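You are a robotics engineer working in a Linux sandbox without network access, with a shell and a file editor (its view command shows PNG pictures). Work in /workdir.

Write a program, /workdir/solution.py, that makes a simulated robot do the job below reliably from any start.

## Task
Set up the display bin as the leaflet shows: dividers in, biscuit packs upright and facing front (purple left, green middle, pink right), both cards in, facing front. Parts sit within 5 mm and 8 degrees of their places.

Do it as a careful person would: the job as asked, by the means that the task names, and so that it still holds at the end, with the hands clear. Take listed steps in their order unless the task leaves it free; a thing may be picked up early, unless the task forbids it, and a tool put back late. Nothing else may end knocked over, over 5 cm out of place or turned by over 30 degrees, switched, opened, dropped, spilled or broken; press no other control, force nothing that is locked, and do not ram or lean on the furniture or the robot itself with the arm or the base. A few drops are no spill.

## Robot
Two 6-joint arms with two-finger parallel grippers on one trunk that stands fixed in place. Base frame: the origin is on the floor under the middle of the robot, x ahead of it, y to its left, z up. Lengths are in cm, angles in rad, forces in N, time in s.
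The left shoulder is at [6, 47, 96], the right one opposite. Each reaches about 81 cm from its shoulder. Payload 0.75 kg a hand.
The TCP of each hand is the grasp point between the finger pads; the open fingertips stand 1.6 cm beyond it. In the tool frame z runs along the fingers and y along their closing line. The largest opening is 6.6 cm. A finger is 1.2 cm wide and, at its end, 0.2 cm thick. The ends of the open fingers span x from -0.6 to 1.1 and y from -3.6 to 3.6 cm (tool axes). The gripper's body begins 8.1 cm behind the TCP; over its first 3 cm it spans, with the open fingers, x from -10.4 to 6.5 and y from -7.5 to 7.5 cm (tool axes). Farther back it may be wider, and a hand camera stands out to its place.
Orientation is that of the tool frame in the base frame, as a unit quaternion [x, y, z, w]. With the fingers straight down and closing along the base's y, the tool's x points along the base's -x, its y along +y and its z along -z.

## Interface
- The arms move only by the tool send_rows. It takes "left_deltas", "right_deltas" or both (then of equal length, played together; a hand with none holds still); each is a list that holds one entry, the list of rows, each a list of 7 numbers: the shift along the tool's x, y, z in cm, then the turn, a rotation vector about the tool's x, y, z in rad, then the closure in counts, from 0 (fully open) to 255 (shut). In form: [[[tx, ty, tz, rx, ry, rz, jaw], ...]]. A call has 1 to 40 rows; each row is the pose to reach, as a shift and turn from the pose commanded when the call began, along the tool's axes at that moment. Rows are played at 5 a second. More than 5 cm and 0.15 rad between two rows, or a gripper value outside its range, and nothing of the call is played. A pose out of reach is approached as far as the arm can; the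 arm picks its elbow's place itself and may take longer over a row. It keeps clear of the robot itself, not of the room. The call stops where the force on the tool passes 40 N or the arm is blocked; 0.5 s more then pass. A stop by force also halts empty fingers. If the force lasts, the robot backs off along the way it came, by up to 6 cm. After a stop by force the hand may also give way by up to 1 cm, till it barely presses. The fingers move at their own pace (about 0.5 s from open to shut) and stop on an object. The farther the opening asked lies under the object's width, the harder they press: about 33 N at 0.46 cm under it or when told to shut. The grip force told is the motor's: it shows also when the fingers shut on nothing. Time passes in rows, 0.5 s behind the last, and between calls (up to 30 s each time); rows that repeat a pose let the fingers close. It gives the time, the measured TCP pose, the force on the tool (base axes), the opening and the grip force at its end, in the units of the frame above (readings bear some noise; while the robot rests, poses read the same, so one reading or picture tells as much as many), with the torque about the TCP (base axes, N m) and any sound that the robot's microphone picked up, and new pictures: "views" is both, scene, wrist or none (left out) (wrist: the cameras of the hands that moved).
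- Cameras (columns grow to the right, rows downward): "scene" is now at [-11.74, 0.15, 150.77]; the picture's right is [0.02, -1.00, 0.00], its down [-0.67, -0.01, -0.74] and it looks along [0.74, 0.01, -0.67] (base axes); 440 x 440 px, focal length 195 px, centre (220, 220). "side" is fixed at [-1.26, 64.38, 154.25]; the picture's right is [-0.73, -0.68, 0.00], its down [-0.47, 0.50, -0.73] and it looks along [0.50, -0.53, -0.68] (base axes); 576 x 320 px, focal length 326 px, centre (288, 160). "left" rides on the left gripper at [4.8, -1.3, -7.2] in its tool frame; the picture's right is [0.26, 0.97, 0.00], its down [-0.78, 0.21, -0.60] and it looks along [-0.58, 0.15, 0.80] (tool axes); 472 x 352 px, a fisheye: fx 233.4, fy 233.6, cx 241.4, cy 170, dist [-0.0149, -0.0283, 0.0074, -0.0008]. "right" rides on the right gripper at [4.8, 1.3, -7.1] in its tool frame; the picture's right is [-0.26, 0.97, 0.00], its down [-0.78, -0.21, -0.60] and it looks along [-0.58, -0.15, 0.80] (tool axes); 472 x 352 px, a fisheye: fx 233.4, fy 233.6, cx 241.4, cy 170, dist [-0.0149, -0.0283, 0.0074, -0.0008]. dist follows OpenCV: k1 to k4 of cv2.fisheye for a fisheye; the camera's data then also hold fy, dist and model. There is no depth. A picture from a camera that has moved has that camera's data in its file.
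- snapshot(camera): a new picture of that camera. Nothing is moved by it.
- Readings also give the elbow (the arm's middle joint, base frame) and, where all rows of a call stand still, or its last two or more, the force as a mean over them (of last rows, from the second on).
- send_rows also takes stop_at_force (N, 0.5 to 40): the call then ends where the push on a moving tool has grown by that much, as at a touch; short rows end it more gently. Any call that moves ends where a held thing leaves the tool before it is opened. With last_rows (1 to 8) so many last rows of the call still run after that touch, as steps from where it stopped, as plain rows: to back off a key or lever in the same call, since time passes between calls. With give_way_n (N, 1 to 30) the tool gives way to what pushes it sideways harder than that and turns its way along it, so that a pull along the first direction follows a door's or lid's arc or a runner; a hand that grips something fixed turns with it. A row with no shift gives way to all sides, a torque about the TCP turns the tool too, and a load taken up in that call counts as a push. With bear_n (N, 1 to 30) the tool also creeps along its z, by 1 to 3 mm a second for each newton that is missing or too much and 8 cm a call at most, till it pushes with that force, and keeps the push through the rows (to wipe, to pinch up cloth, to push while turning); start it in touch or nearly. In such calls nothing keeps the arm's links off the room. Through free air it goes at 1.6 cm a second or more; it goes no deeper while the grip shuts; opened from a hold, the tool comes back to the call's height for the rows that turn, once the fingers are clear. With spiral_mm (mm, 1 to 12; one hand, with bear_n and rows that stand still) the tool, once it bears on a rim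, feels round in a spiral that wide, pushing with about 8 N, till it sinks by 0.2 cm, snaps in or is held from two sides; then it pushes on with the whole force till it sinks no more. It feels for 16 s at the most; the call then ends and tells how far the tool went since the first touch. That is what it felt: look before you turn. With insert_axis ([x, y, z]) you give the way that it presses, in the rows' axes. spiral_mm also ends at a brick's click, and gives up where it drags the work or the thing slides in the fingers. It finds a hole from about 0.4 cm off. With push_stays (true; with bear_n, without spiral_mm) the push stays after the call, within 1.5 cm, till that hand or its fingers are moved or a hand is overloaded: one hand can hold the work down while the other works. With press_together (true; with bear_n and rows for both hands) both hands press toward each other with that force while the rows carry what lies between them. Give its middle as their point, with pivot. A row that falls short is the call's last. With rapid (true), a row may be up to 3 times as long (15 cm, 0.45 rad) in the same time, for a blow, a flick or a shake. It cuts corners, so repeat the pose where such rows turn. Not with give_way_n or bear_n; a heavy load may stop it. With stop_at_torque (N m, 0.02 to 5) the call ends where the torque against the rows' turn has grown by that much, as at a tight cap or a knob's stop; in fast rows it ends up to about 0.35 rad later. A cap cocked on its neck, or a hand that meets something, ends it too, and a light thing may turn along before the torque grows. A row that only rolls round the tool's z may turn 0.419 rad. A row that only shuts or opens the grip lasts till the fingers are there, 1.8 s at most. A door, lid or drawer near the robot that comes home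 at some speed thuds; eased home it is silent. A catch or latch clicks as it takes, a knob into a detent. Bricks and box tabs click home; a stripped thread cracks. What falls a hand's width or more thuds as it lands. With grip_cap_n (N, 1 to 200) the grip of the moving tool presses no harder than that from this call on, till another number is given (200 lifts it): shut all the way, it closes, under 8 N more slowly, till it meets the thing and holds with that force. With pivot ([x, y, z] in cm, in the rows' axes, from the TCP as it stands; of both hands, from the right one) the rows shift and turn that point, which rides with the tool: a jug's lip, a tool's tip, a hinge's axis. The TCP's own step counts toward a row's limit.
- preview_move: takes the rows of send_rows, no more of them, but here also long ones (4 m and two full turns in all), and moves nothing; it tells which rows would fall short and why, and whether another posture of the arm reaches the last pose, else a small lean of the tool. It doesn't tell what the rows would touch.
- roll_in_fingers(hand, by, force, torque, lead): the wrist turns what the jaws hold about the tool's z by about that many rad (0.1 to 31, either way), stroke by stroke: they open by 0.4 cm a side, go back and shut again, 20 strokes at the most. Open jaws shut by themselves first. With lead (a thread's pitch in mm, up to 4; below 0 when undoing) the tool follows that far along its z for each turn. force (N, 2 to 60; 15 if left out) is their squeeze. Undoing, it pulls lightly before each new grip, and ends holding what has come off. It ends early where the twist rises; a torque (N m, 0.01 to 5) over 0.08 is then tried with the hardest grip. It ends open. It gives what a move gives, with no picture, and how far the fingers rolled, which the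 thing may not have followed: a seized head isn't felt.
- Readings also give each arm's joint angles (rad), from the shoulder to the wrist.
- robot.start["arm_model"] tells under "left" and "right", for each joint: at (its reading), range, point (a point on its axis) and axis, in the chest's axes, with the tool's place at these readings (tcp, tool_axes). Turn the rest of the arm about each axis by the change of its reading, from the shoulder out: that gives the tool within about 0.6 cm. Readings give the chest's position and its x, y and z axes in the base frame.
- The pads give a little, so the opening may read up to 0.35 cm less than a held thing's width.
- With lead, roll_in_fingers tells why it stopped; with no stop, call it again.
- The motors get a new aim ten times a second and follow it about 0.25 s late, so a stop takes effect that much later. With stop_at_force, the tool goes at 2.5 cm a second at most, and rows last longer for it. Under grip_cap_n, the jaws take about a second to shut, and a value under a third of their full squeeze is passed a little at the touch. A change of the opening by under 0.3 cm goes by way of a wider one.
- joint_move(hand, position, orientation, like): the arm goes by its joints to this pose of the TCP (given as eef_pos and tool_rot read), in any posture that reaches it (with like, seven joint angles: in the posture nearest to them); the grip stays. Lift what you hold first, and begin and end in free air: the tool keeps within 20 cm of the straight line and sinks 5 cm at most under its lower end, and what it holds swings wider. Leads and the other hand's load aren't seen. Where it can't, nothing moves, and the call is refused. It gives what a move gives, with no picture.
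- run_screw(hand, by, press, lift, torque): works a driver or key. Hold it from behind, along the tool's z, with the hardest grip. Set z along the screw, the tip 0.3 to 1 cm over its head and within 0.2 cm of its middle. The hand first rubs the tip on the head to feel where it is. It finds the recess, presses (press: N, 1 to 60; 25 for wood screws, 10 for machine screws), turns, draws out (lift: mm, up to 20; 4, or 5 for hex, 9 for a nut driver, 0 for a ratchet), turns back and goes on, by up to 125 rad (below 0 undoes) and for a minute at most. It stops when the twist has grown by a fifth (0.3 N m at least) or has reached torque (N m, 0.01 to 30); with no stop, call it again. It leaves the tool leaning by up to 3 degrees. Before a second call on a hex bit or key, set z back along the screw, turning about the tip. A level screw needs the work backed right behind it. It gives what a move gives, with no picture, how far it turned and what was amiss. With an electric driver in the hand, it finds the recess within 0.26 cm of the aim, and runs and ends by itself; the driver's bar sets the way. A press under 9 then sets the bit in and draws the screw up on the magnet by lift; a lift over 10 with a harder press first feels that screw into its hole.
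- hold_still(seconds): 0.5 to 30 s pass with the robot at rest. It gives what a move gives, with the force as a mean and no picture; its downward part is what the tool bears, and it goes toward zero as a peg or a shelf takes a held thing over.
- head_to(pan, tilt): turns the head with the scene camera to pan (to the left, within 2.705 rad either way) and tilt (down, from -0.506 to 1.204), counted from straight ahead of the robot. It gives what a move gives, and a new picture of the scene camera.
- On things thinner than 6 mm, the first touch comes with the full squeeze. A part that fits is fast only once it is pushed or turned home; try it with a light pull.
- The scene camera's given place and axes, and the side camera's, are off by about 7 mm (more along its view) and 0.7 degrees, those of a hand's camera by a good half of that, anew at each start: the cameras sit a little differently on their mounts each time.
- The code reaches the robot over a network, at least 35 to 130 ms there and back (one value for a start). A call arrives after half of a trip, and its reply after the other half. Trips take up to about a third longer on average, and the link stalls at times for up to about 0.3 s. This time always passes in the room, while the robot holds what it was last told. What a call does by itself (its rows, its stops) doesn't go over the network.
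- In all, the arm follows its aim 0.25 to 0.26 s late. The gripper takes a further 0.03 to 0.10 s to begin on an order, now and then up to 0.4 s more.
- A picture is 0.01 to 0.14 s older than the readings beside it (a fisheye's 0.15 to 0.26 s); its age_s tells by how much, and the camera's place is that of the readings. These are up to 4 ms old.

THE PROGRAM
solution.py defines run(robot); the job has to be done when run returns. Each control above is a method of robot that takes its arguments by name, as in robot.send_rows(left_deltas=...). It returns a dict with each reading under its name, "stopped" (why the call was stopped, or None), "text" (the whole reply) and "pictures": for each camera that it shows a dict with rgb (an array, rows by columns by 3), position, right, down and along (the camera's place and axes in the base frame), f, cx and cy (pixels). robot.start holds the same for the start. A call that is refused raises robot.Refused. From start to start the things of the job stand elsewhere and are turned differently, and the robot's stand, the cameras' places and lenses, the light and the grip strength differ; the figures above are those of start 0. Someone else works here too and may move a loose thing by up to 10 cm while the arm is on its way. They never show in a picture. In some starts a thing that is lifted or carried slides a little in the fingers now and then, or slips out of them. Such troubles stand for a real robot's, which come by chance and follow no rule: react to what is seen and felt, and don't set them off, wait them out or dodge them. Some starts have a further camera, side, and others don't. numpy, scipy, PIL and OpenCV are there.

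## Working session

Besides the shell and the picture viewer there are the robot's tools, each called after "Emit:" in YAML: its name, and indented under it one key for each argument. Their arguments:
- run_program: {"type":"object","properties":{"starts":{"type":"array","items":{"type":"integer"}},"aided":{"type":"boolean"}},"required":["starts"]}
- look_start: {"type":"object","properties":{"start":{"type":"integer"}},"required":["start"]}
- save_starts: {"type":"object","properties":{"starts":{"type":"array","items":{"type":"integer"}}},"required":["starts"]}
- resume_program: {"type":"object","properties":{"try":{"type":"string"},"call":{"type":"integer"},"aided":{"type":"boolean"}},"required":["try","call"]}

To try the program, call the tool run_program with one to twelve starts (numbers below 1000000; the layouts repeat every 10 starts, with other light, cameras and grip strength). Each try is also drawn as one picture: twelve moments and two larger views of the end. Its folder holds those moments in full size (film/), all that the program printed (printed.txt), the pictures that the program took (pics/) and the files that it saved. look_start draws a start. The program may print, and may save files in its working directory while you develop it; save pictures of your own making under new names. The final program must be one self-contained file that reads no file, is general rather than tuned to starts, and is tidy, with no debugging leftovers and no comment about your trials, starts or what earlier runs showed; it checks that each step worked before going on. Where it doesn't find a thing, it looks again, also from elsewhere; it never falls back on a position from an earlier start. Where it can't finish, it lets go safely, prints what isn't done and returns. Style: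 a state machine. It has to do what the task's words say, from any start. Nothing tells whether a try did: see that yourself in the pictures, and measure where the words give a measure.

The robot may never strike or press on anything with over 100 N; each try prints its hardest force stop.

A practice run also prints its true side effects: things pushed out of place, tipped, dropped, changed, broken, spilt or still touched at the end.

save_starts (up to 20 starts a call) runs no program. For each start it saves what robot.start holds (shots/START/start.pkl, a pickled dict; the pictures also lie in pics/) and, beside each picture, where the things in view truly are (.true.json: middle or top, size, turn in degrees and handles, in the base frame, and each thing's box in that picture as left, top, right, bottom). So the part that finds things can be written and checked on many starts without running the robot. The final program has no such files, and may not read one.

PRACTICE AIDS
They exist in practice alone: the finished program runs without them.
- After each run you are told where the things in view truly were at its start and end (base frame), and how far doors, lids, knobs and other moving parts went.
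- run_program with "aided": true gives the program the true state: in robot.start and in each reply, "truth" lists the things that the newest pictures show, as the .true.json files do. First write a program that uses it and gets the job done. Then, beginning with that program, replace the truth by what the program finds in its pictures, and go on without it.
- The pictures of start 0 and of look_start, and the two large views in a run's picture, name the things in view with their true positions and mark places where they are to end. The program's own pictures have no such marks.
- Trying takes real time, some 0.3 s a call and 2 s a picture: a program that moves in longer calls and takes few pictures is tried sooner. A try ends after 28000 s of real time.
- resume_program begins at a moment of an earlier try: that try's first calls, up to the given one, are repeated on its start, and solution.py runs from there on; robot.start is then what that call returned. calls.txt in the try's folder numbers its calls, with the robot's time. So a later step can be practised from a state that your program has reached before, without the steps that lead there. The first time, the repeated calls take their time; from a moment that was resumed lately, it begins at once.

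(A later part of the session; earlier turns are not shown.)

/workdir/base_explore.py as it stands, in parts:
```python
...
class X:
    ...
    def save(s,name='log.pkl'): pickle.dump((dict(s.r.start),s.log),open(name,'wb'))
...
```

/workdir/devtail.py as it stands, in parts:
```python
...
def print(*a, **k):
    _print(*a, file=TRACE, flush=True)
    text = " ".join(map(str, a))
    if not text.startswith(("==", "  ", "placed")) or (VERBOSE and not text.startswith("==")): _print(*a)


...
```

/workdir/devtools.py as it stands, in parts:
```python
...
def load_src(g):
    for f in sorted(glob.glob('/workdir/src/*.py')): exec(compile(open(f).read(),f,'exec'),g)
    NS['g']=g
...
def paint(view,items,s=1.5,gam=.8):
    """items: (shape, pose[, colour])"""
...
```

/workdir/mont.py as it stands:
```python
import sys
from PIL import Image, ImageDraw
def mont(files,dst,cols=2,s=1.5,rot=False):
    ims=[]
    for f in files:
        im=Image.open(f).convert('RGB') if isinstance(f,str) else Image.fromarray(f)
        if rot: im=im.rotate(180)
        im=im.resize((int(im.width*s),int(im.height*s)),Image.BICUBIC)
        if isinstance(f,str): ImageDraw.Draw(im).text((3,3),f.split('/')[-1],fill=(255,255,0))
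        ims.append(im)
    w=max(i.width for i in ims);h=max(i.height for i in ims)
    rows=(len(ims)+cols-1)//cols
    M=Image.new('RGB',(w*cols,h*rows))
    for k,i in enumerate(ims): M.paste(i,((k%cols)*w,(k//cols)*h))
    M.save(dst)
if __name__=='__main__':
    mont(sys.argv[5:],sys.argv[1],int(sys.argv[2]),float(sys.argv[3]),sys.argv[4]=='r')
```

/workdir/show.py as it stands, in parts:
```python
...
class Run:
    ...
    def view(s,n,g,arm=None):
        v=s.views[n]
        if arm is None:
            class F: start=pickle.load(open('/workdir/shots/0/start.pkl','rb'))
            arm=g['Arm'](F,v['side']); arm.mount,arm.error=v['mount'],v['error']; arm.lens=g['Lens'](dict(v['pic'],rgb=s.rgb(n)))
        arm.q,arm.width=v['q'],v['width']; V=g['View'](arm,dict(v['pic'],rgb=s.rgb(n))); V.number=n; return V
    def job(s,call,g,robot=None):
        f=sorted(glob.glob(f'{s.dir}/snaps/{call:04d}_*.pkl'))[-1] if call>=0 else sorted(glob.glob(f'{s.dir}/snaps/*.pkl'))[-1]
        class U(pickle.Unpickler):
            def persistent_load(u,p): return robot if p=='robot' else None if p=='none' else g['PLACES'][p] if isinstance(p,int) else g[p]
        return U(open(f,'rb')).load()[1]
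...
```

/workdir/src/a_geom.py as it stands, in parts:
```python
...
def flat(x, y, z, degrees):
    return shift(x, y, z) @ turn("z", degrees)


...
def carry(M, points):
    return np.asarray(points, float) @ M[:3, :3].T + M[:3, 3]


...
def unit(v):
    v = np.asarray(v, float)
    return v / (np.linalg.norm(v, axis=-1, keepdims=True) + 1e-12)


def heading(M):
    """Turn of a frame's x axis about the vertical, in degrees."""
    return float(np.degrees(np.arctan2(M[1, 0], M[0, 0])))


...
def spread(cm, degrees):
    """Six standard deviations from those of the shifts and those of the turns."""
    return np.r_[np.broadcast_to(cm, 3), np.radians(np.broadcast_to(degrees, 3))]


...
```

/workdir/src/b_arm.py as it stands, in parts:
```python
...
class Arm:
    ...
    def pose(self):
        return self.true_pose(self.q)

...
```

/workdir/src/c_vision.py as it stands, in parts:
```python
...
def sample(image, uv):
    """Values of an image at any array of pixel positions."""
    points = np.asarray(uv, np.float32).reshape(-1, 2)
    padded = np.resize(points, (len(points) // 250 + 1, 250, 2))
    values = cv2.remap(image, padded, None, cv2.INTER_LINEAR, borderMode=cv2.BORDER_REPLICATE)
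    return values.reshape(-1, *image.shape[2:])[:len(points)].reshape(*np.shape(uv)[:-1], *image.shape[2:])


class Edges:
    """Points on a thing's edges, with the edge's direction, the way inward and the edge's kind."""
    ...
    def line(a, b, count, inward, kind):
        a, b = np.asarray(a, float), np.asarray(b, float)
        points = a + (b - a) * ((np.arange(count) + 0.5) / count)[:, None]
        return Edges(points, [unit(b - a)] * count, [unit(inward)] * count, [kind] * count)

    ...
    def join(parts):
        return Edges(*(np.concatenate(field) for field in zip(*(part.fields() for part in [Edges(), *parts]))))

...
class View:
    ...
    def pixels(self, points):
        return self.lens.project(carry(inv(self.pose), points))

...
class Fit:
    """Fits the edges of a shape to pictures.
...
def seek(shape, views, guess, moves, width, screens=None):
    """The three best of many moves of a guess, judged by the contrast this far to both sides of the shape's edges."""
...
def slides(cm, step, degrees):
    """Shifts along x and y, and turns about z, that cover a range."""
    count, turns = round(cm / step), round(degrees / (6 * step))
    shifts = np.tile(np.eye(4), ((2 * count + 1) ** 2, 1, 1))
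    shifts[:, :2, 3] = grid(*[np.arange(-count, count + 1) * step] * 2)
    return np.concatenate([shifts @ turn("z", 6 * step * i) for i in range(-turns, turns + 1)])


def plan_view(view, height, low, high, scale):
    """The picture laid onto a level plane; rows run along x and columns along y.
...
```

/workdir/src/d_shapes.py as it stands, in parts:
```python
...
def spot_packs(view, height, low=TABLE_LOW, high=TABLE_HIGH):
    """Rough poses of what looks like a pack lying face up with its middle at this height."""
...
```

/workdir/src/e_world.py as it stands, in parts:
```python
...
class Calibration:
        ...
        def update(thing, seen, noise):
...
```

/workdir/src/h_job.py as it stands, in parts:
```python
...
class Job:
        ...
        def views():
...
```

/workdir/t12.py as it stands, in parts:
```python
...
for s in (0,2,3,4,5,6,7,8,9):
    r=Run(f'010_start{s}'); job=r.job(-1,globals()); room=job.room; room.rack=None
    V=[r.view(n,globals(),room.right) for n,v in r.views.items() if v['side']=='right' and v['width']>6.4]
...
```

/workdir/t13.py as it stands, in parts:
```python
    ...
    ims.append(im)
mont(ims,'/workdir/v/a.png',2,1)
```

```bash
cd /workdir; grep "off \[" runs/025_start5/trace.txt | sed 's/  */ /g' | tr '\n' ';'; tail -5 runs/025_start5/trace.txt
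```

```text
 off [0.06 0.73 0.48 0.06 0.35 0.9 ]; off [-0.02 0.11 0.74 -0.03 1.29 0.18]; off [ 0.59 -1.63 -0.29 0.58 -0.31 -0.45]; off [ 0.09 1.03 -0.79 0.09 0.75 -0.96]; off [ 0.34 0.29 -0.6 0.33 1.72 -0.92]; off [-1.27 -0.16 -0.29 -1.28 -0.16 0.19]; off [ 0.43 0.59 -0.81 0.42 -0.54 -0.91]; off [ 0.28 1.03 -0.56 0.27 -0.03 -0.28]; off [-0.48 -0.14 -0.37 -0.48 0.44 -0.24]; off [-0.4 -1.72 2.03 -0.4 -1.85 1.89]; off [ 0.52 0.53 -1.58 0.52 0.53 -1.5 ]; off [-0.03 -0.08 1.26 -0.03 -0.11 0.93]; off [ 0.67 -0.75 0.64 0.67 -0.78 0.47]; off [ 0.29 0.57 -0.31 0.29 -0.4 -0.35]; off [-0.18 0.49 -0.96 -0.19 1.71 -0.9 ]; off [0.28 1.12 0.36 0.27 1.87 0.7 ]; off [ 0.17 0.62 -0.88 0.17 0.26 -0.79]; off [-0.29 1.21 -1.37 -0.29 0.76 -1.16];  table 74.10 offsets [array([-0.6,  0.1,  0.3,  4.1,  2.3, -4.4]), array([ 0.8, -0.1,  0.1, -0.3, -0.8,  0.3])]
   bin [42.51 -3.87] 3.8
   rack [ 61.9  -35.34] -4.8
   3 packs: pi 66.1 15.4 -104 c2; pi 45.5 -24.6 -89 c2; pi 41.1 -50.0 -90 c2
calls 889 pictures 176 robot time 1424.4 real 1138 cpu 111
```

```bash
cd /workdir; cat > t14.py <<'EOF'
from show import *
g={}; load_src(g); globals().update({k:v for k,v in g.items() if k[0]!='_'})
ims=[]
for s in (0,2,4,5,8,9):
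    r=Run(f'010_start{s}'); S=3; acc=0; 
    stack=[]
    last={v['side']:v for v in r.views.values()}
    for n,v in r.views.items():
        if n<33: continue
        v['error']=last[v['side']]['error']; V=r.view(n,g)
        x,y=np.meshgrid(-np.arange(-100,-10,1/S),-np.arange(-75,75,1/S),indexing='ij'); P=np.stack([x,y,0*x+74.05],-1)
        uv=V.pixels(P).astype(np.float32); k=(cv2.remap(V.free,uv,None,1)>.99)&(unit(V.eye-P)[...,2]>.3)
        im=cv2.remap(V.rgb,uv,None,1); im[~k]=np.nan; stack.append(im)
    import warnings; warnings.simplefilter('ignore')
    im=np.nan_to_num(np.nanmedian(stack,0)).clip(0,255).astype(np.uint8).copy()
    for a in range(20,100,10):
        for b in range(-70,71,10): cv2.circle(im,(int((75-b)*S),int((100-a)*S)),1,(0,0,255),-1)
    cv2.rectangle(im,(int(50*S),0),(int(94*S),33*S),(0,255,0),1); cv2.putText(im,str(s),(3,14),0,.5,(255,255,0)); ims.append(im)
mont(ims,'/workdir/v/a.png',3,1)
EOF
python t14.py; python show.py 025_start5 b 3 1 324-345
```

```text
[324, 328, 331, 334, 337, 340, 343]
```

View /workdir/v/a.png

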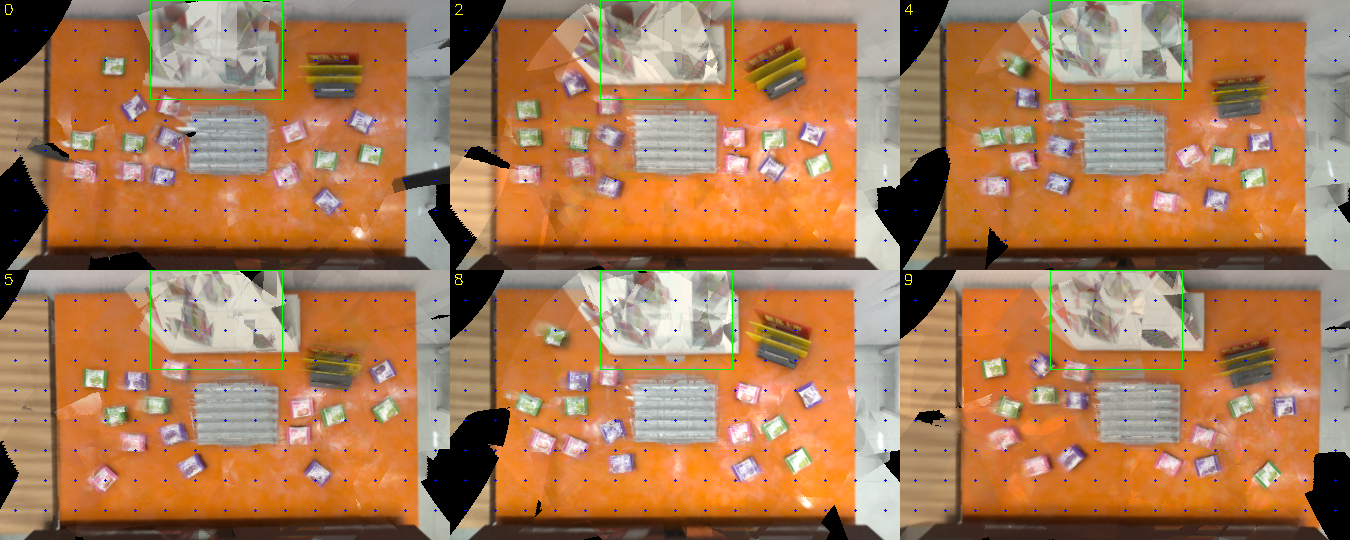

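View /workdir/v/b.png

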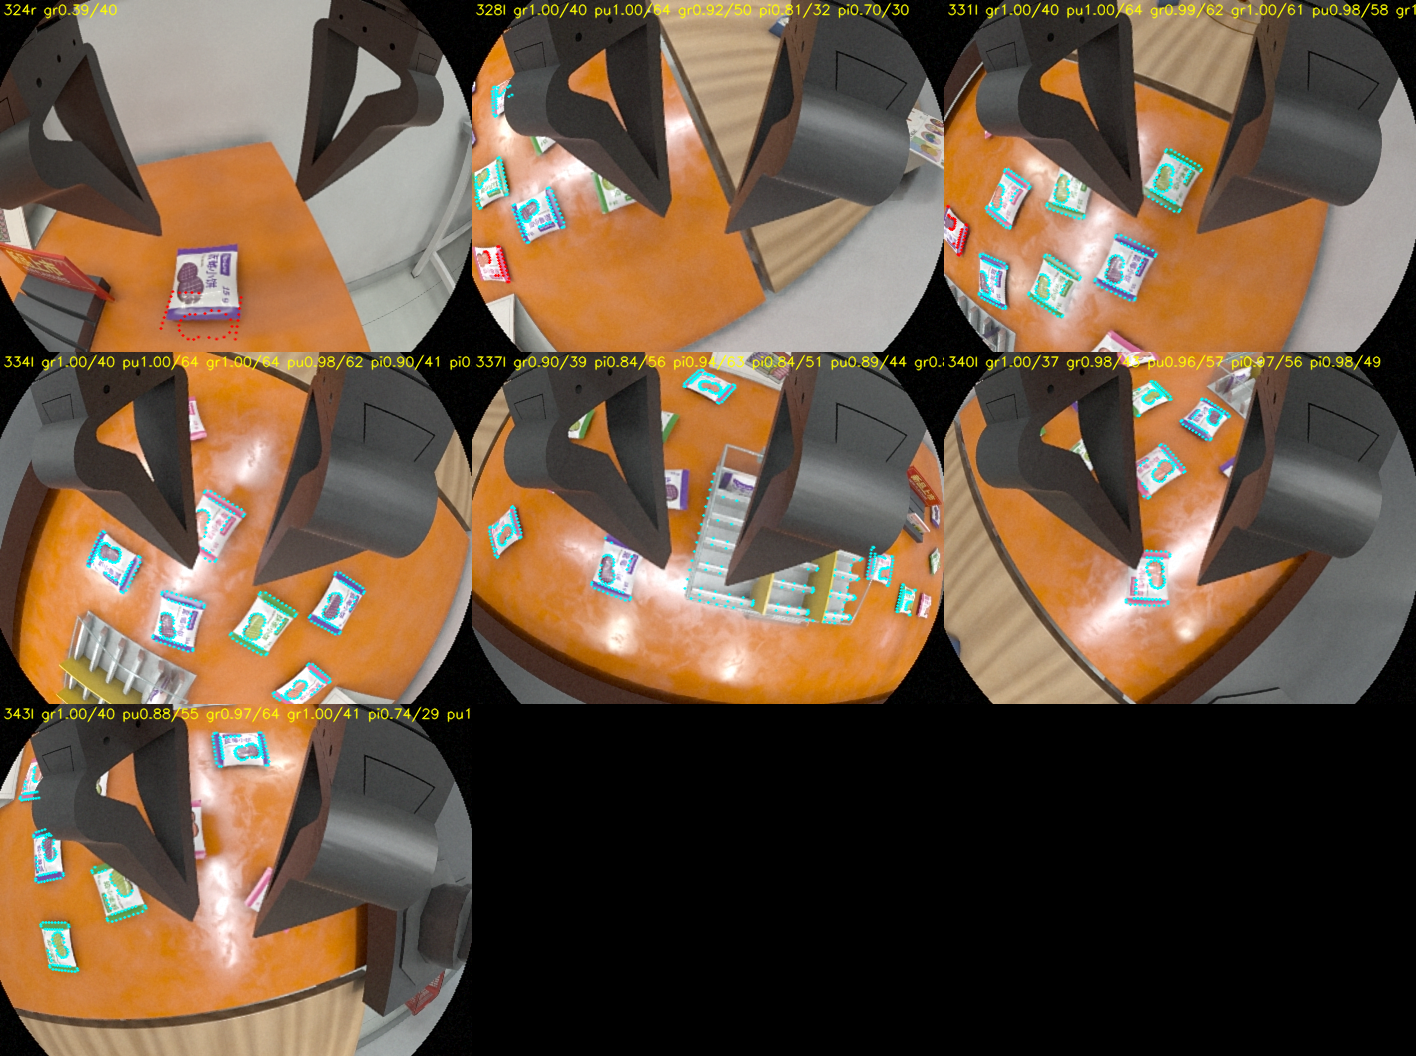

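```bash
cd /workdir; cat > t15.py <<'EOF'
from show import *
from scipy.optimize import minimize
g={}; load_src(g); globals().update({k:v for k,v in g.items() if k[0]!='_'})
r=Run('025_start5'); V=r.view(324,g); print('eye',V.eye,[(p[:2,3],heading(p),unit(V.eye-p[:3,3])[2]) for p in spot_packs(V,75.1)], unit(V.eye-[70,-55,75]))
ims=[]
for s in (0,2,5,9):
    r=Run(f'010_start{s}'); last={v['side']:v for v in r.views.values()}; Vs=[]
    for n,v in r.views.items():
        if n<33: continue
        v['error']=last[v['side']]['error']; Vs.append(r.view(n,g))
    def mk(w,lean):
        up=np.array([np.sin(np.radians(lean)),0,np.cos(np.radians(lean))])
        E=Edges.join([Edges.line([0,-w,0],[0,w,0],40,up,'white')]+[Edges.line([0,t*w,0],[0,t*w,0]+14*up,14,[0,-t,0],'white') for t in (1,-1)])
        return lambda e,v=None:E
    res=[]
    for w in (19,20,21):
      for lean in (10,15,20,25,30):
        sh=mk(w,lean); st=seek(sh,Vs,flat(72,-4*(s in(5,9)),74.05,0),slides(4,1,0),.8)[0]
        F=Fit(sh,Vs,st,spread([2,2,.2],[.3,.3,4]),(10,7,5,4)); res.append((F.hits,w,lean,F))
    for h,w,lean,F in sorted(res,key=lambda a:-a[0])[:3]: print(s,w,lean,'%.0f/%d'%(h,F.count),F.pose[:3,3],'%.1f'%heading(F.pose))
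    h,w,lean,F=max(res,key=lambda a:a[0]); V=max(Vs,key=lambda V:sample(V.free,V.pixels(carry(F.pose,mk(w,lean)(0).points))).sum())
    ims.append(paint(V,[(mk(w,lean),F.pose,(255,0,0))],1.2))
mont(ims,'/workdir/v/a.png',2,1)
EOF
python t15.py
```

```text
eye [ 56.38 -56.21  91.48] [(array([ 64., -52.]), -105.0, np.float64(0.8831649273519068))] [-0.64 -0.06  0.77]
0 19 25 174/327 [70.64  1.1  74.18] -1.0
0 19 30 167/331 [70.6   1.08 74.28] -1.3
0 20 30 165/316 [70.61  2.07 74.28] -1.3
2 21 30 299/326 [71.81  4.49 74.38] 1.0
2 19 30 268/339 [71.91  2.45 74.3 ] 0.8
2 21 25 267/325 [71.97  4.39 74.21] 0.9
5 21 30 318/475 [72.51 -3.48 74.22] 1.9
5 21 25 286/485 [72.61 -3.69 74.1 ] 1.5
5 20 15 254/502 [72.23 -5.3  74.41] 0.7
9 21 30 486/506 [73.08 -5.25 74.33] 0.0
9 19 30 428/527 [73.17 -7.31 74.22] -0.4
9 20 30 426/518 [73.18 -6.3  74.21] -0.4
```

```bash
cd /workdir; cat > t13.py <<'EOF'
from show import *
g={}; load_src(g); globals().update({k:v for k,v in g.items() if k[0]!='_'})
r=Run('025_start5'); V=r.view(324,g); room=r.job(355,g).room
print([(p.kind,p.pose[:2,3],heading(p.pose)) for p in room.packs if p.pose[1,3]<-40])
for f in r.log['fits']:
    if f['n']==324: print(f['kind'],f['guess'][:2,3],f['pose'][:2,3],heading(f['pose']),f['score'],f['count'])
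rgb,known,points=plan_view(V,75.8,[50,-66],[85,-35],12); im=rgb.clip(0,255).astype(np.uint8); im[~known]//=3
Image.fromarray(np.hstack([im[::-1,::-1],np.repeat((np.sqrt(rgb.min(2))*16).clip(0,255).astype(np.uint8)[::-1,::-1,None],3,2)])).save('/workdir/v/b.png')
EOF
python t13.py
```

```text
[('green', array([ 53.61, -53.02]), -55.59778751617612), ('pink', array([ 41.11, -49.95]), -89.50547401720902), ('purple', array([ 67.27, -52.2 ]), 176.58939999528747)]
group [ 67.7  -54.56] [ 67.68 -54.89] 163.68970128993703 0.3177163805280413 35
group [ 53.57 -53.05] [ 53.57 -53.05] -55.58319256694597 0.0 0
group [ 40.99 -38.08] [ 40.99 -38.08] -90.17532226954154 0.0 0
group [ 41.08 -49.97] [ 41.08 -49.97] -89.52447646073102 0.0 0
group [ 64. -52.] [ 63.8  -52.04] -101.85297274012129 0.3919179439544678 40
```

View /workdir/v/b.png

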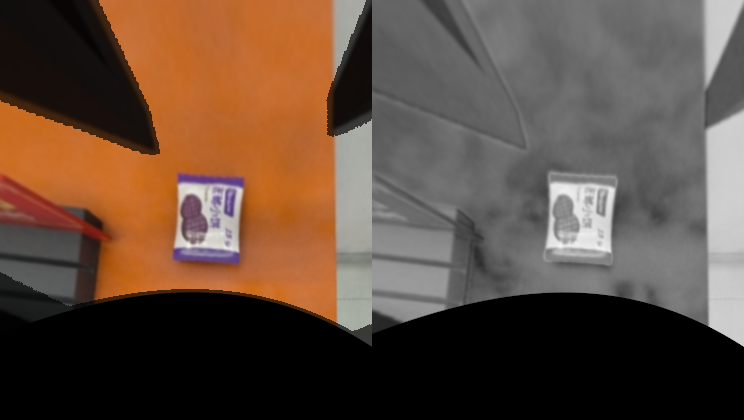

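```bash
cd /workdir; ls; wc -l src/*; ls runs | tail -50
```

```text
an1.py
an10.py
an2.py
an3.py
an4.py
an5.py
an6.py
an7.py
an8.py
an9.py
ba.py
ba2.py
ba3.pkl
ba3.py
base_explore.py
build.py
cover.py
cover2.py
devtail.py
devtools.py
dv.py
ed.py
edge0.py
exp1.py
exp_a.py
exp_b.py
exp_c.py
exp_d.py
exp_e.py
exp_lib.py
fake.py
finger.pkl
fitfinger.py
hyst.pkl
layouts.pkl
mont.py
pics
runs
shots
show.py
solution.py
src
start0
t1.py
t10.py
t11.py
t12.py
t13.py
t14.py
t15.py
t2.py
t3.py
t4.py
t5.py
t6.py
t7.py
t8.py
t9.py
up.py
v
  148 src/a_geom.py
  240 src/b_arm.py
  232 src/c_vision.py
  282 src/d_shapes.py
  150 src/e_world.py
  287 src/f_room.py
  376 src/g_work.py
  282 src/h_job.py
 1997 total
002_start1
003_start0
004_start0
005_start0
006_start0
008_start0
008_start3
009_start0
009_start4
010_start0
010_start1
010_start2
010_start3
010_start4
010_start5
010_start6
010_start7
010_start8
010_start9
014_start0
015_start0
016_start0
017_start0
018_start0
018_start2
019_start2
020_start2
021_start2
021_start3
021_start5
022_start2
023_start2
024_start2
025_start2
025_start3
025_start5
025_start7
```

```bash
cd /workdir; cat src/a_geom.py src/b_arm.py
```

```text
"""Sets up the biscuit display bin: dividers, fifteen packs, price ticket and header card.

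Lengths are in cm. Poses are 4x4 matrices in the base frame. A part's own frame has x along
its length, y toward its top edge and z out of its face.
"""
import itertools

import cv2
import numpy as np
from scipy.spatial import ConvexHull
from scipy.spatial.transform import Rotation


class Trouble(Exception):
    """A step did not work out."""


# ---------------------------------------------------------------- frames


def rot(vector):
    return cv2.Rodrigues(np.asarray(vector, float))[0]


def rotvec(R):
    return Rotation.from_matrix(R).as_rotvec()


def frame(R=None, p=None):
    M = np.eye(4)
    if R is not None:
        M[:3, :3] = R
    if p is not None:
        M[:3, 3] = p
    return M


def shift(x=0.0, y=0.0, z=0.0):
    return frame(p=(x, y, z))


def turn(axis, degrees):
    return frame(rot(np.eye(3)["xyz".index(axis)] * np.radians(degrees)))


def flat(x, y, z, degrees):
    return shift(x, y, z) @ turn("z", degrees)


def raised(pose, cm):
    return shift(z=cm) @ pose


def inv(M):
    return frame(M[:3, :3].T, -M[:3, :3].T @ M[:3, 3])


def carry(M, points):
    return np.asarray(points, float) @ M[:3, :3].T + M[:3, 3]


def from_six(v):
    return frame(rot(v[3:6]), v[:3])


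def to_six(M):
    return np.r_[M[:3, 3], rotvec(M[:3, :3])]


def blend(A, B, part):
    return A @ from_six(to_six(inv(A) @ B) * part)


def apart(A, B):
    """Distance in cm and angle in degrees between two poses."""
    step = to_six(inv(A) @ B)
    return np.linalg.norm(step[:3]), np.degrees(np.linalg.norm(step[3:]))


def unit(v):
    v = np.asarray(v, float)
    return v / (np.linalg.norm(v, axis=-1, keepdims=True) + 1e-12)


def heading(M):
    """Turn of a frame's x axis about the vertical, in degrees."""
    return float(np.degrees(np.arctan2(M[1, 0], M[0, 0])))


def wrap(degrees):
    return (degrees + 180.0) % 360.0 - 180.0


def spread(cm, degrees):
    """Six standard deviations from those of the shifts and those of the turns."""
    return np.r_[np.broadcast_to(cm, 3), np.radians(np.broadcast_to(degrees, 3))]


def grid(*axes):
    return np.array(list(itertools.product(*axes)), float)


def skin(low, high, spacing):
    """Points all over the faces of a box."""
    points = grid(*(np.linspace(a, b, int((b - a) / spacing) + 2) for a, b in zip(low, high)))
    return points[(np.isclose(points, low) | np.isclose(points, high)).any(1)]


class Solids:
    """A set of convex solids, each the points with normal . point <= offset for eight planes."""

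    def __init__(self, normals=None, offsets=None):
        self.normals = np.zeros((0, 8, 3)) if normals is None else np.asarray(normals, float)
        self.offsets = np.zeros((0, 8)) if offsets is None else np.asarray(offsets, float)

    @staticmethod
    def box(low, high, bevels=()):
        """A box, with up to two more planes given as (normal, point)."""
        planes = [(n, high) for n in np.eye(3)] + [(-n, low) for n in np.eye(3)] + [(unit(n), p) for n, p in bevels]
        planes += planes[:8 - len(planes)]
        return Solids([[n for n, _ in planes]], [[np.dot(n, p) for n, p in planes]])

    def __add__(self, other):
        return Solids(np.concatenate([self.normals, other.normals]), np.concatenate([self.offsets, other.offsets]))

    def at(self, pose):
        normals = self.normals @ pose[:3, :3].T
        return Solids(normals, self.offsets + normals @ pose[:3, 3])

    def heights(self, points):
        return (points @ self.normals.reshape(-1, 3).T).reshape(len(points), -1, 8) - self.offsets

    def clearance(self, points):
        """The least distance of the points from the solids; below zero inside one."""
        return self.heights(points).max(2).min() if len(self.offsets) else np.inf

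    def hide(self, points, eye):
        """Which of the points cannot be seen from the eye."""
        if not len(self.offsets) or not len(points):
            return np.zeros(len(points), bool)
        near = self.heights(points) + 0.04
        slope = self.heights(eye[None]) + 0.04 - near
        crossing = -near / np.where(np.abs(slope) < 1e-9, 1e-9, slope)
        enter = np.where(slope < -1e-9, crossing, 0).max(2).clip(0)
        leave = np.where(slope >= -1e-9, crossing, 1).min(2).clip(None, 1)
        return (enter < leave).any(1)


# ---------------------------------------------------------------- arms

UPPER_ARM, FOREARM, HAND, CRANK = 30.594, 30.0, 19.97, np.arctan(0.2)
LOWEST = np.array([-2.9, -1.2, 0.45, -2.7, 0.3, -2.95])
HIGHEST = np.array([2.9, 1.17, 2.7, 2.7, 2.1, 2.95])
WIDEST = 6.6
# How far the true arm may differ from its readings: joint zeros, joint sag, foot, hand, hand's tilt.
ERROR_SIZES = np.r_[np.radians([1.2, 0.5, 0.5, 3.0, 3.0, 3.0]), np.radians([0.3, 0.2, 0.15, 0.15]),
                    spread(0.4, 0.25), spread(0.1, 0.15), np.radians([0.3, 0.3, 0.3])]


def finger_hulls(width):
    """Corner points of the convex pieces of both fingers, in the tool frame."""
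    tip = [(-0.15, 0, 1.65), (0.8, 0, 1.65), (0.8, 0.27, 1.65), (-0.15, 0.27, 1.65), (1.65, 1.95, -2.5),
           (1.65, 0.4, -2.5), (-3.0, 0.72, -6.1), (-3.0, 2.6, -6.1), (1.0, 0.72, -6.1), (1.0, 2.6, -6.1)]
    root = [(1.6, 0.4, -2.4), (1.6, 2.0, -2.4), (2.3, 0.45, -3.7), (2.3, 2.2, -3.7), (2.45, 0.5, -4.7),
            (2.45, 2.4, -4.7), (1.5, 0.5, -7.0), (1.5, 3.0, -7.0), (-2.9, 0.7, -7.0), (-2.9, 3.0, -7.0)]
    return [(np.array(piece) + [0, width / 2, 0]) * [1, side, 1] for side in (1, -1) for piece in (tip, root)]


def finger_skin(spacing):
    """Points along the edges of a shut finger on the +y side."""
    corners = [[(-0.15, 0, 1.65), (-3.0, 0.72, -6.1)], [(-0.15, 0.27, 1.65), (-3.0, 2.6, -6.1)],
               [(0.8, 0, 1.65), (1.65, 0.4, -2.5), (2.45, 0.5, -4.7)],
               [(0.8, 0.27, 1.65), (1.65, 1.95, -2.5), (2.45, 2.4, -4.7)]]
    return np.concatenate([np.linspace(a, b, int(abs(a[2] - b[2]) / spacing) + 1)
                           for line in corners for a, b in zip(line, line[1:])])


def fingers(opening, finger=finger_skin(0.5)):
    return np.r_[finger + [0, opening / 2, 0], (finger + [0, opening / 2, 0]) * [1, -1, 1]]


FINGER_BODY = Solids.box([-3.0, 0, -7.0], [2.45, 3.0, 1.65],
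                         [([-7.75, 0, 2.85], [-0.15, 0, 1.65]), ([0, 4.15, 1.68], [0, 0.27, 1.65])])
# The rail, the bracket, the motor and the camera of a hand, and the forearm.
HAND_BOXES = (([-3.4, -7.5, -11.5], [3.2, 7.5, -6.8]), ([-10.6, -2.8, -15], [0, 2.8, -8]),
              ([-4, -4.5, -22], [4.5, 4.5, -8]), ([3, -3, -10], [6.5, 3, -6.2]))
FOREARM_BOX = ([-3.5, -4.5, -3], [3.5, 4.5, 33])
HAND_SKIN = np.concatenate([skin(*box, 3.5) for box in HAND_BOXES])
HAND_BODY = sum((Solids.box(*box) for box in HAND_BOXES), Solids())
FOREARM_SKIN = skin(*FOREARM_BOX, 4.6)


class Arm:
    """One arm: its kinematics, what is known of its errors, and its moves."""

    def __init__(self, robot, side):
        self.robot, self.side = robot, side
        self.sign = 1.0 if side == "left" else -1.0
        start = robot.start
        self.shoulder = np.add(start["arm_model"][side]["point"][1], np.round(start["chest position"], 1))
        self.error = np.zeros(len(ERROR_SIZES))
        self.aim, self.lost, self.held = None, True, None
        self.way = np.zeros(6)
        self.opening = WIDEST
        self.note(start)
        self.goal = self.q
        picture = start["pictures"][side]
        axes = Rotation.from_matrix(np.stack([picture[key] for key in ("right", "down", "along")], 1))
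        self.lens = Lens(picture)
        self.mount = inv(self.read_pose(self.q)) @ frame(axes.as_matrix(), picture["position"])

    def note(self, reply):
        R = Rotation.from_quat(reply[self.side + "_tool_rot"]).as_matrix()
        self.q = self.solve(frame(R, reply[self.side + "_eef_pos"]))
        self.width = reply[self.side + "_width"]
        if self.held:
            self.held.pose = self.pose @ self.held.grasp

    def links(self, q):
        """The frames of the turned shoulder, the forearm at the elbow, the wrist and the tool."""
        swung = frame(rot([0, 0, q[0]]), self.shoulder)
        elbow = swung @ frame(rot([0, q[1], 0])) @ frame(rot([0, q[2], 0]), [6.0, 0, 30.0])
        wrist = elbow @ frame(rot([0, 0, q[3]]), [0, 0, FOREARM]) @ frame(rot([0, q[4], 0]))
        return swung, elbow, wrist, wrist @ frame(rot([0, 0, q[5]]), [0, 0, HAND])

    def read_pose(self, q):
        return self.links(q)[3]

    def solve(self, pose):
        """The joint angles at which the motors read this pose."""
        x, y, z = pose[:3, 3] - HAND * pose[:3, 2] - self.shoulder
        bend = np.arccos(np.clip((x * x + y * y + z * z - UPPER_ARM ** 2 - FOREARM ** 2)
                                 / (2 * UPPER_ARM * FOREARM), -1, 1))
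        swing = np.arctan2(y, x)
        lean = np.arctan2(np.hypot(x, y), z) - np.arctan2(FOREARM * np.sin(bend), UPPER_ARM + FOREARM * np.cos(bend))
        M = (rot([0, 0, swing]) @ rot([0, lean + bend, 0])).T @ pose[:3, :3]
        return np.array([swing, lean - CRANK, bend + CRANK, np.arctan2(M[1, 2], M[0, 2]),
                         np.arccos(np.clip(M[2, 2], -1, 1)), np.arctan2(M[2, 1], -M[2, 0])])

    def loads(self, q):
        """Gravity's share on the shoulder, the elbow and the two first wrist joints."""
        swung, elbow, wrist, _ = self.links(q)
        hand = np.cross(wrist[:3, 2], [0, 0, -1.0])
        out = swung[:3, 0]
        shoulder = 0.02 * (elbow[:3, 3] - self.shoulder) @ out + 0.42 * elbow[:3, 2] @ out + 0.09 * hand @ swung[:3, 1]
        return np.array([shoulder, hand @ swung[:3, 1], hand @ elbow[:3, 2], hand @ wrist[:3, 1]])

    def true_pose(self, q, error=None):
        e = (self.error if error is None else error) * ERROR_SIZES
        sag = np.r_[0, e[6:10] * (self.loads(q) - [0.8, 0.4, 0, 0.4]), 0]
        swung, _, _, tool = self.links(q + e[:6] + sag)
        foot = frame(p=self.shoulder)
        pose = foot @ from_six(e[10:16]) @ inv(foot) @ tool @ from_six(e[16:22])
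        return frame(rot(swung[:3, :3] @ e[22:25]) @ pose[:3, :3], pose[:3, 3])

    @property
    def pose(self):
        return self.true_pose(self.q)

    def skin(self, q):
        """Points on the forearm, the hand and what it holds."""
        parts = [HAND_SKIN, fingers(self.width)]
        if self.held:
            parts.append(carry(self.held.grasp, self.held.skin))
        return np.r_[carry(self.true_pose(q), np.concatenate(parts)), carry(self.links(q)[1], FOREARM_SKIN)]

    def body(self):
        """The solids of the forearm and the hand as they stand."""
        finger = FINGER_BODY.at(shift(y=self.width / 2))
        hand = HAND_BODY + finger + finger.at(np.diag([1.0, -1, 1, 1]))
        return hand.at(self.pose) + Solids.box(*FOREARM_BOX).at(self.links(self.q)[1])

    def joints_for(self, pose, slack=0.0):
        """Joint angles that truly bring the tool to the pose, or None where it is out of reach."""
        zeros = self.error[:6] * ERROR_SIZES[:6]
        aim = pose
        for _ in range(3):
            q = self.solve(aim) - zeros
            if (q < LOWEST - slack - 0.15).any() or (q > HIGHEST + slack + 0.15).any():
                return None
            miss = pose @ inv(self.true_pose(q))
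            aim = miss @ aim
        q = self.solve(aim) - zeros
        inside = (q > LOWEST - slack).all() and (q < HIGHEST + slack).all()
        return q if inside else None

    def reserve(self, pose):
        """About how many cm the pose lies inside the arm's reach; below zero outside it."""
        q = self.solve(pose) - self.error[:6] * ERROR_SIZES[:6]
        wrist = np.linalg.norm(pose[:3, 3] - HAND * pose[:3, 2] - self.shoulder)
        return min(59.8 - wrist, 30 * (HIGHEST - q).min(), 30 * np.delete(q - LOWEST, 2).min())

    def command(self, q, way):
        """The pose to ask for so that the joints, moving the given ways, come to rest at q."""
        load = self.loads(q)
        sag = np.array([0, 1 + 25 * load[0], 5.4 + 3.6 * load[1], 9.5 * load[2], 1 + 4.6 * load[3], 0])
        friction = np.array([1.7, 2.8 + 13.7 * load[0], 7.2 + 2.1 * load[1], 2.3, 3.0, 3.3])
        asked = q + (way * friction - sag) / 1000
        asked[1] = min(asked[1], 1.215)
        asked[2] = max(asked[2], 0.3)
        return self.read_pose(asked)

    def sync(self):
        """Makes the commanded pose known again; the hand has to be in free air."""
        aim = self.command(self.q, np.zeros(6))
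        quaternion = Rotation.from_matrix(aim[:3, :3]).as_quat()
        self.note(self.robot.joint_move(hand=self.side, position=aim[:3, 3].tolist(), orientation=quaternion.tolist()))
        self.aim, self.goal, self.way, self.lost = aim, self.q, np.zeros(6), False

    def send(self, aims, **options):
        """Plays commanded poses as rows. Returns whether all were played."""
        poses = []
        for aim in aims:
            last = poses[-1] if poses else self.aim
            cm, degrees = apart(last, aim)
            count = int(max(cm / 4.6, degrees / 8.0)) + 1
            poses += [blend(last, aim, (i + 1) / count) for i in range(count)]
        jaw = 255 * (1 - self.opening / WIDEST)
        while poses:
            rows = [to_six(inv(self.aim) @ pose) for pose in poses[:40]]
            count = next((i for i, row in enumerate(rows) if np.linalg.norm(row[3:]) > 2.0), len(rows))
            rows = [[*map(float, row), float(jaw)] for row in rows[:count]]
            reply = self.robot.send_rows(**{self.side + "_deltas": [rows]}, **options)
            self.note(reply)
            self.aim, poses = poses[count - 1], poses[count:]
            if reply["stopped"] or "out of reach" in reply["text"]:
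                self.aim, self.goal, self.way = self.command(self.q, np.zeros(6)), self.q, np.zeros(6)
                self.lost = True
                return False
        return True

    def follow(self, path, **options):
        """Moves through a list of joint angles, making up for the joints' sag and friction."""
        aims = []
        for q in path:
            self.way = np.clip(self.way + (q - self.goal) / 0.002, -1, 1)
            self.goal = q
            aims.append(self.command(q, self.way))
        return self.send(aims, **options)

    def joint_path(self, q, start=None):
        start = self.goal if start is None else start
        count = int(np.max(np.abs(q - start) * [16, 16, 12, 9, 9, 8])) + 2
        parts = np.arange(1, count + 1) / count
        return [start + (q - start) * part for part in 0.5 * parts + 0.25 * (1 - np.cos(np.pi * parts))]

    def line_path(self, pose, step, start=None):
        start = self.true_pose(self.goal) if start is None else start
        cm, degrees = apart(start, pose)
        count = int(max(cm / step, degrees / (2.5 * step))) + 1
        path = [self.joints_for(blend(start, pose, (i + 1) / count), 0.04) for i in range(count)]
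        if any(q is None for q in path):
            raise Trouble(f"the {self.side} hand cannot reach along its way")
        return path

    def line(self, pose, step=1.5):
        if not self.follow(self.line_path(pose, step)):
            raise Trouble(f"the {self.side} hand was stopped")

    def haul(self, pose):
        """Goes to the pose against a steady drag, asking for as much more as the hand has lagged."""
        start = self.pose
        for part in [*np.linspace(0, 1, int(apart(start, pose)[0] / 1.5) + 2)[1:], 1]:
            lag = np.clip((self.true_pose(self.goal) - self.pose)[:3, 3], -1.5, 1.5)
            self.line(shift(*lag) @ blend(start, pose, part), 0.5)

    def miss(self, pose, points):
        """How far points that ride with the tool are from where they would be with the tool at the pose."""
        return np.linalg.norm(carry(self.pose, points) - carry(pose, points), axis=1).max()

    def settle(self, pose, tolerance, points=((0, 0, 1.0),), tries=5):
        """Corrects the hand's place by its readings."""
        q, extra = self.joints_for(pose, 0.04), np.zeros(6)
        for _ in range(tries):
            if q is None or self.miss(pose, points) < tolerance:
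                break
            left = q - self.q
            extra = np.where(extra * left > 0, extra, 0) + 0.35 * left
            self.goal, self.way = q, np.clip(left / 0.002, -1, 1)
            self.send([self.command(q + extra, self.way)])
        return self.miss(pose, points)

    def grip(self, opening, force=None):
        self.opening = opening
        self.send([self.aim], **({} if force is None else {"grip_cap_n": force}))
        return self.width
```

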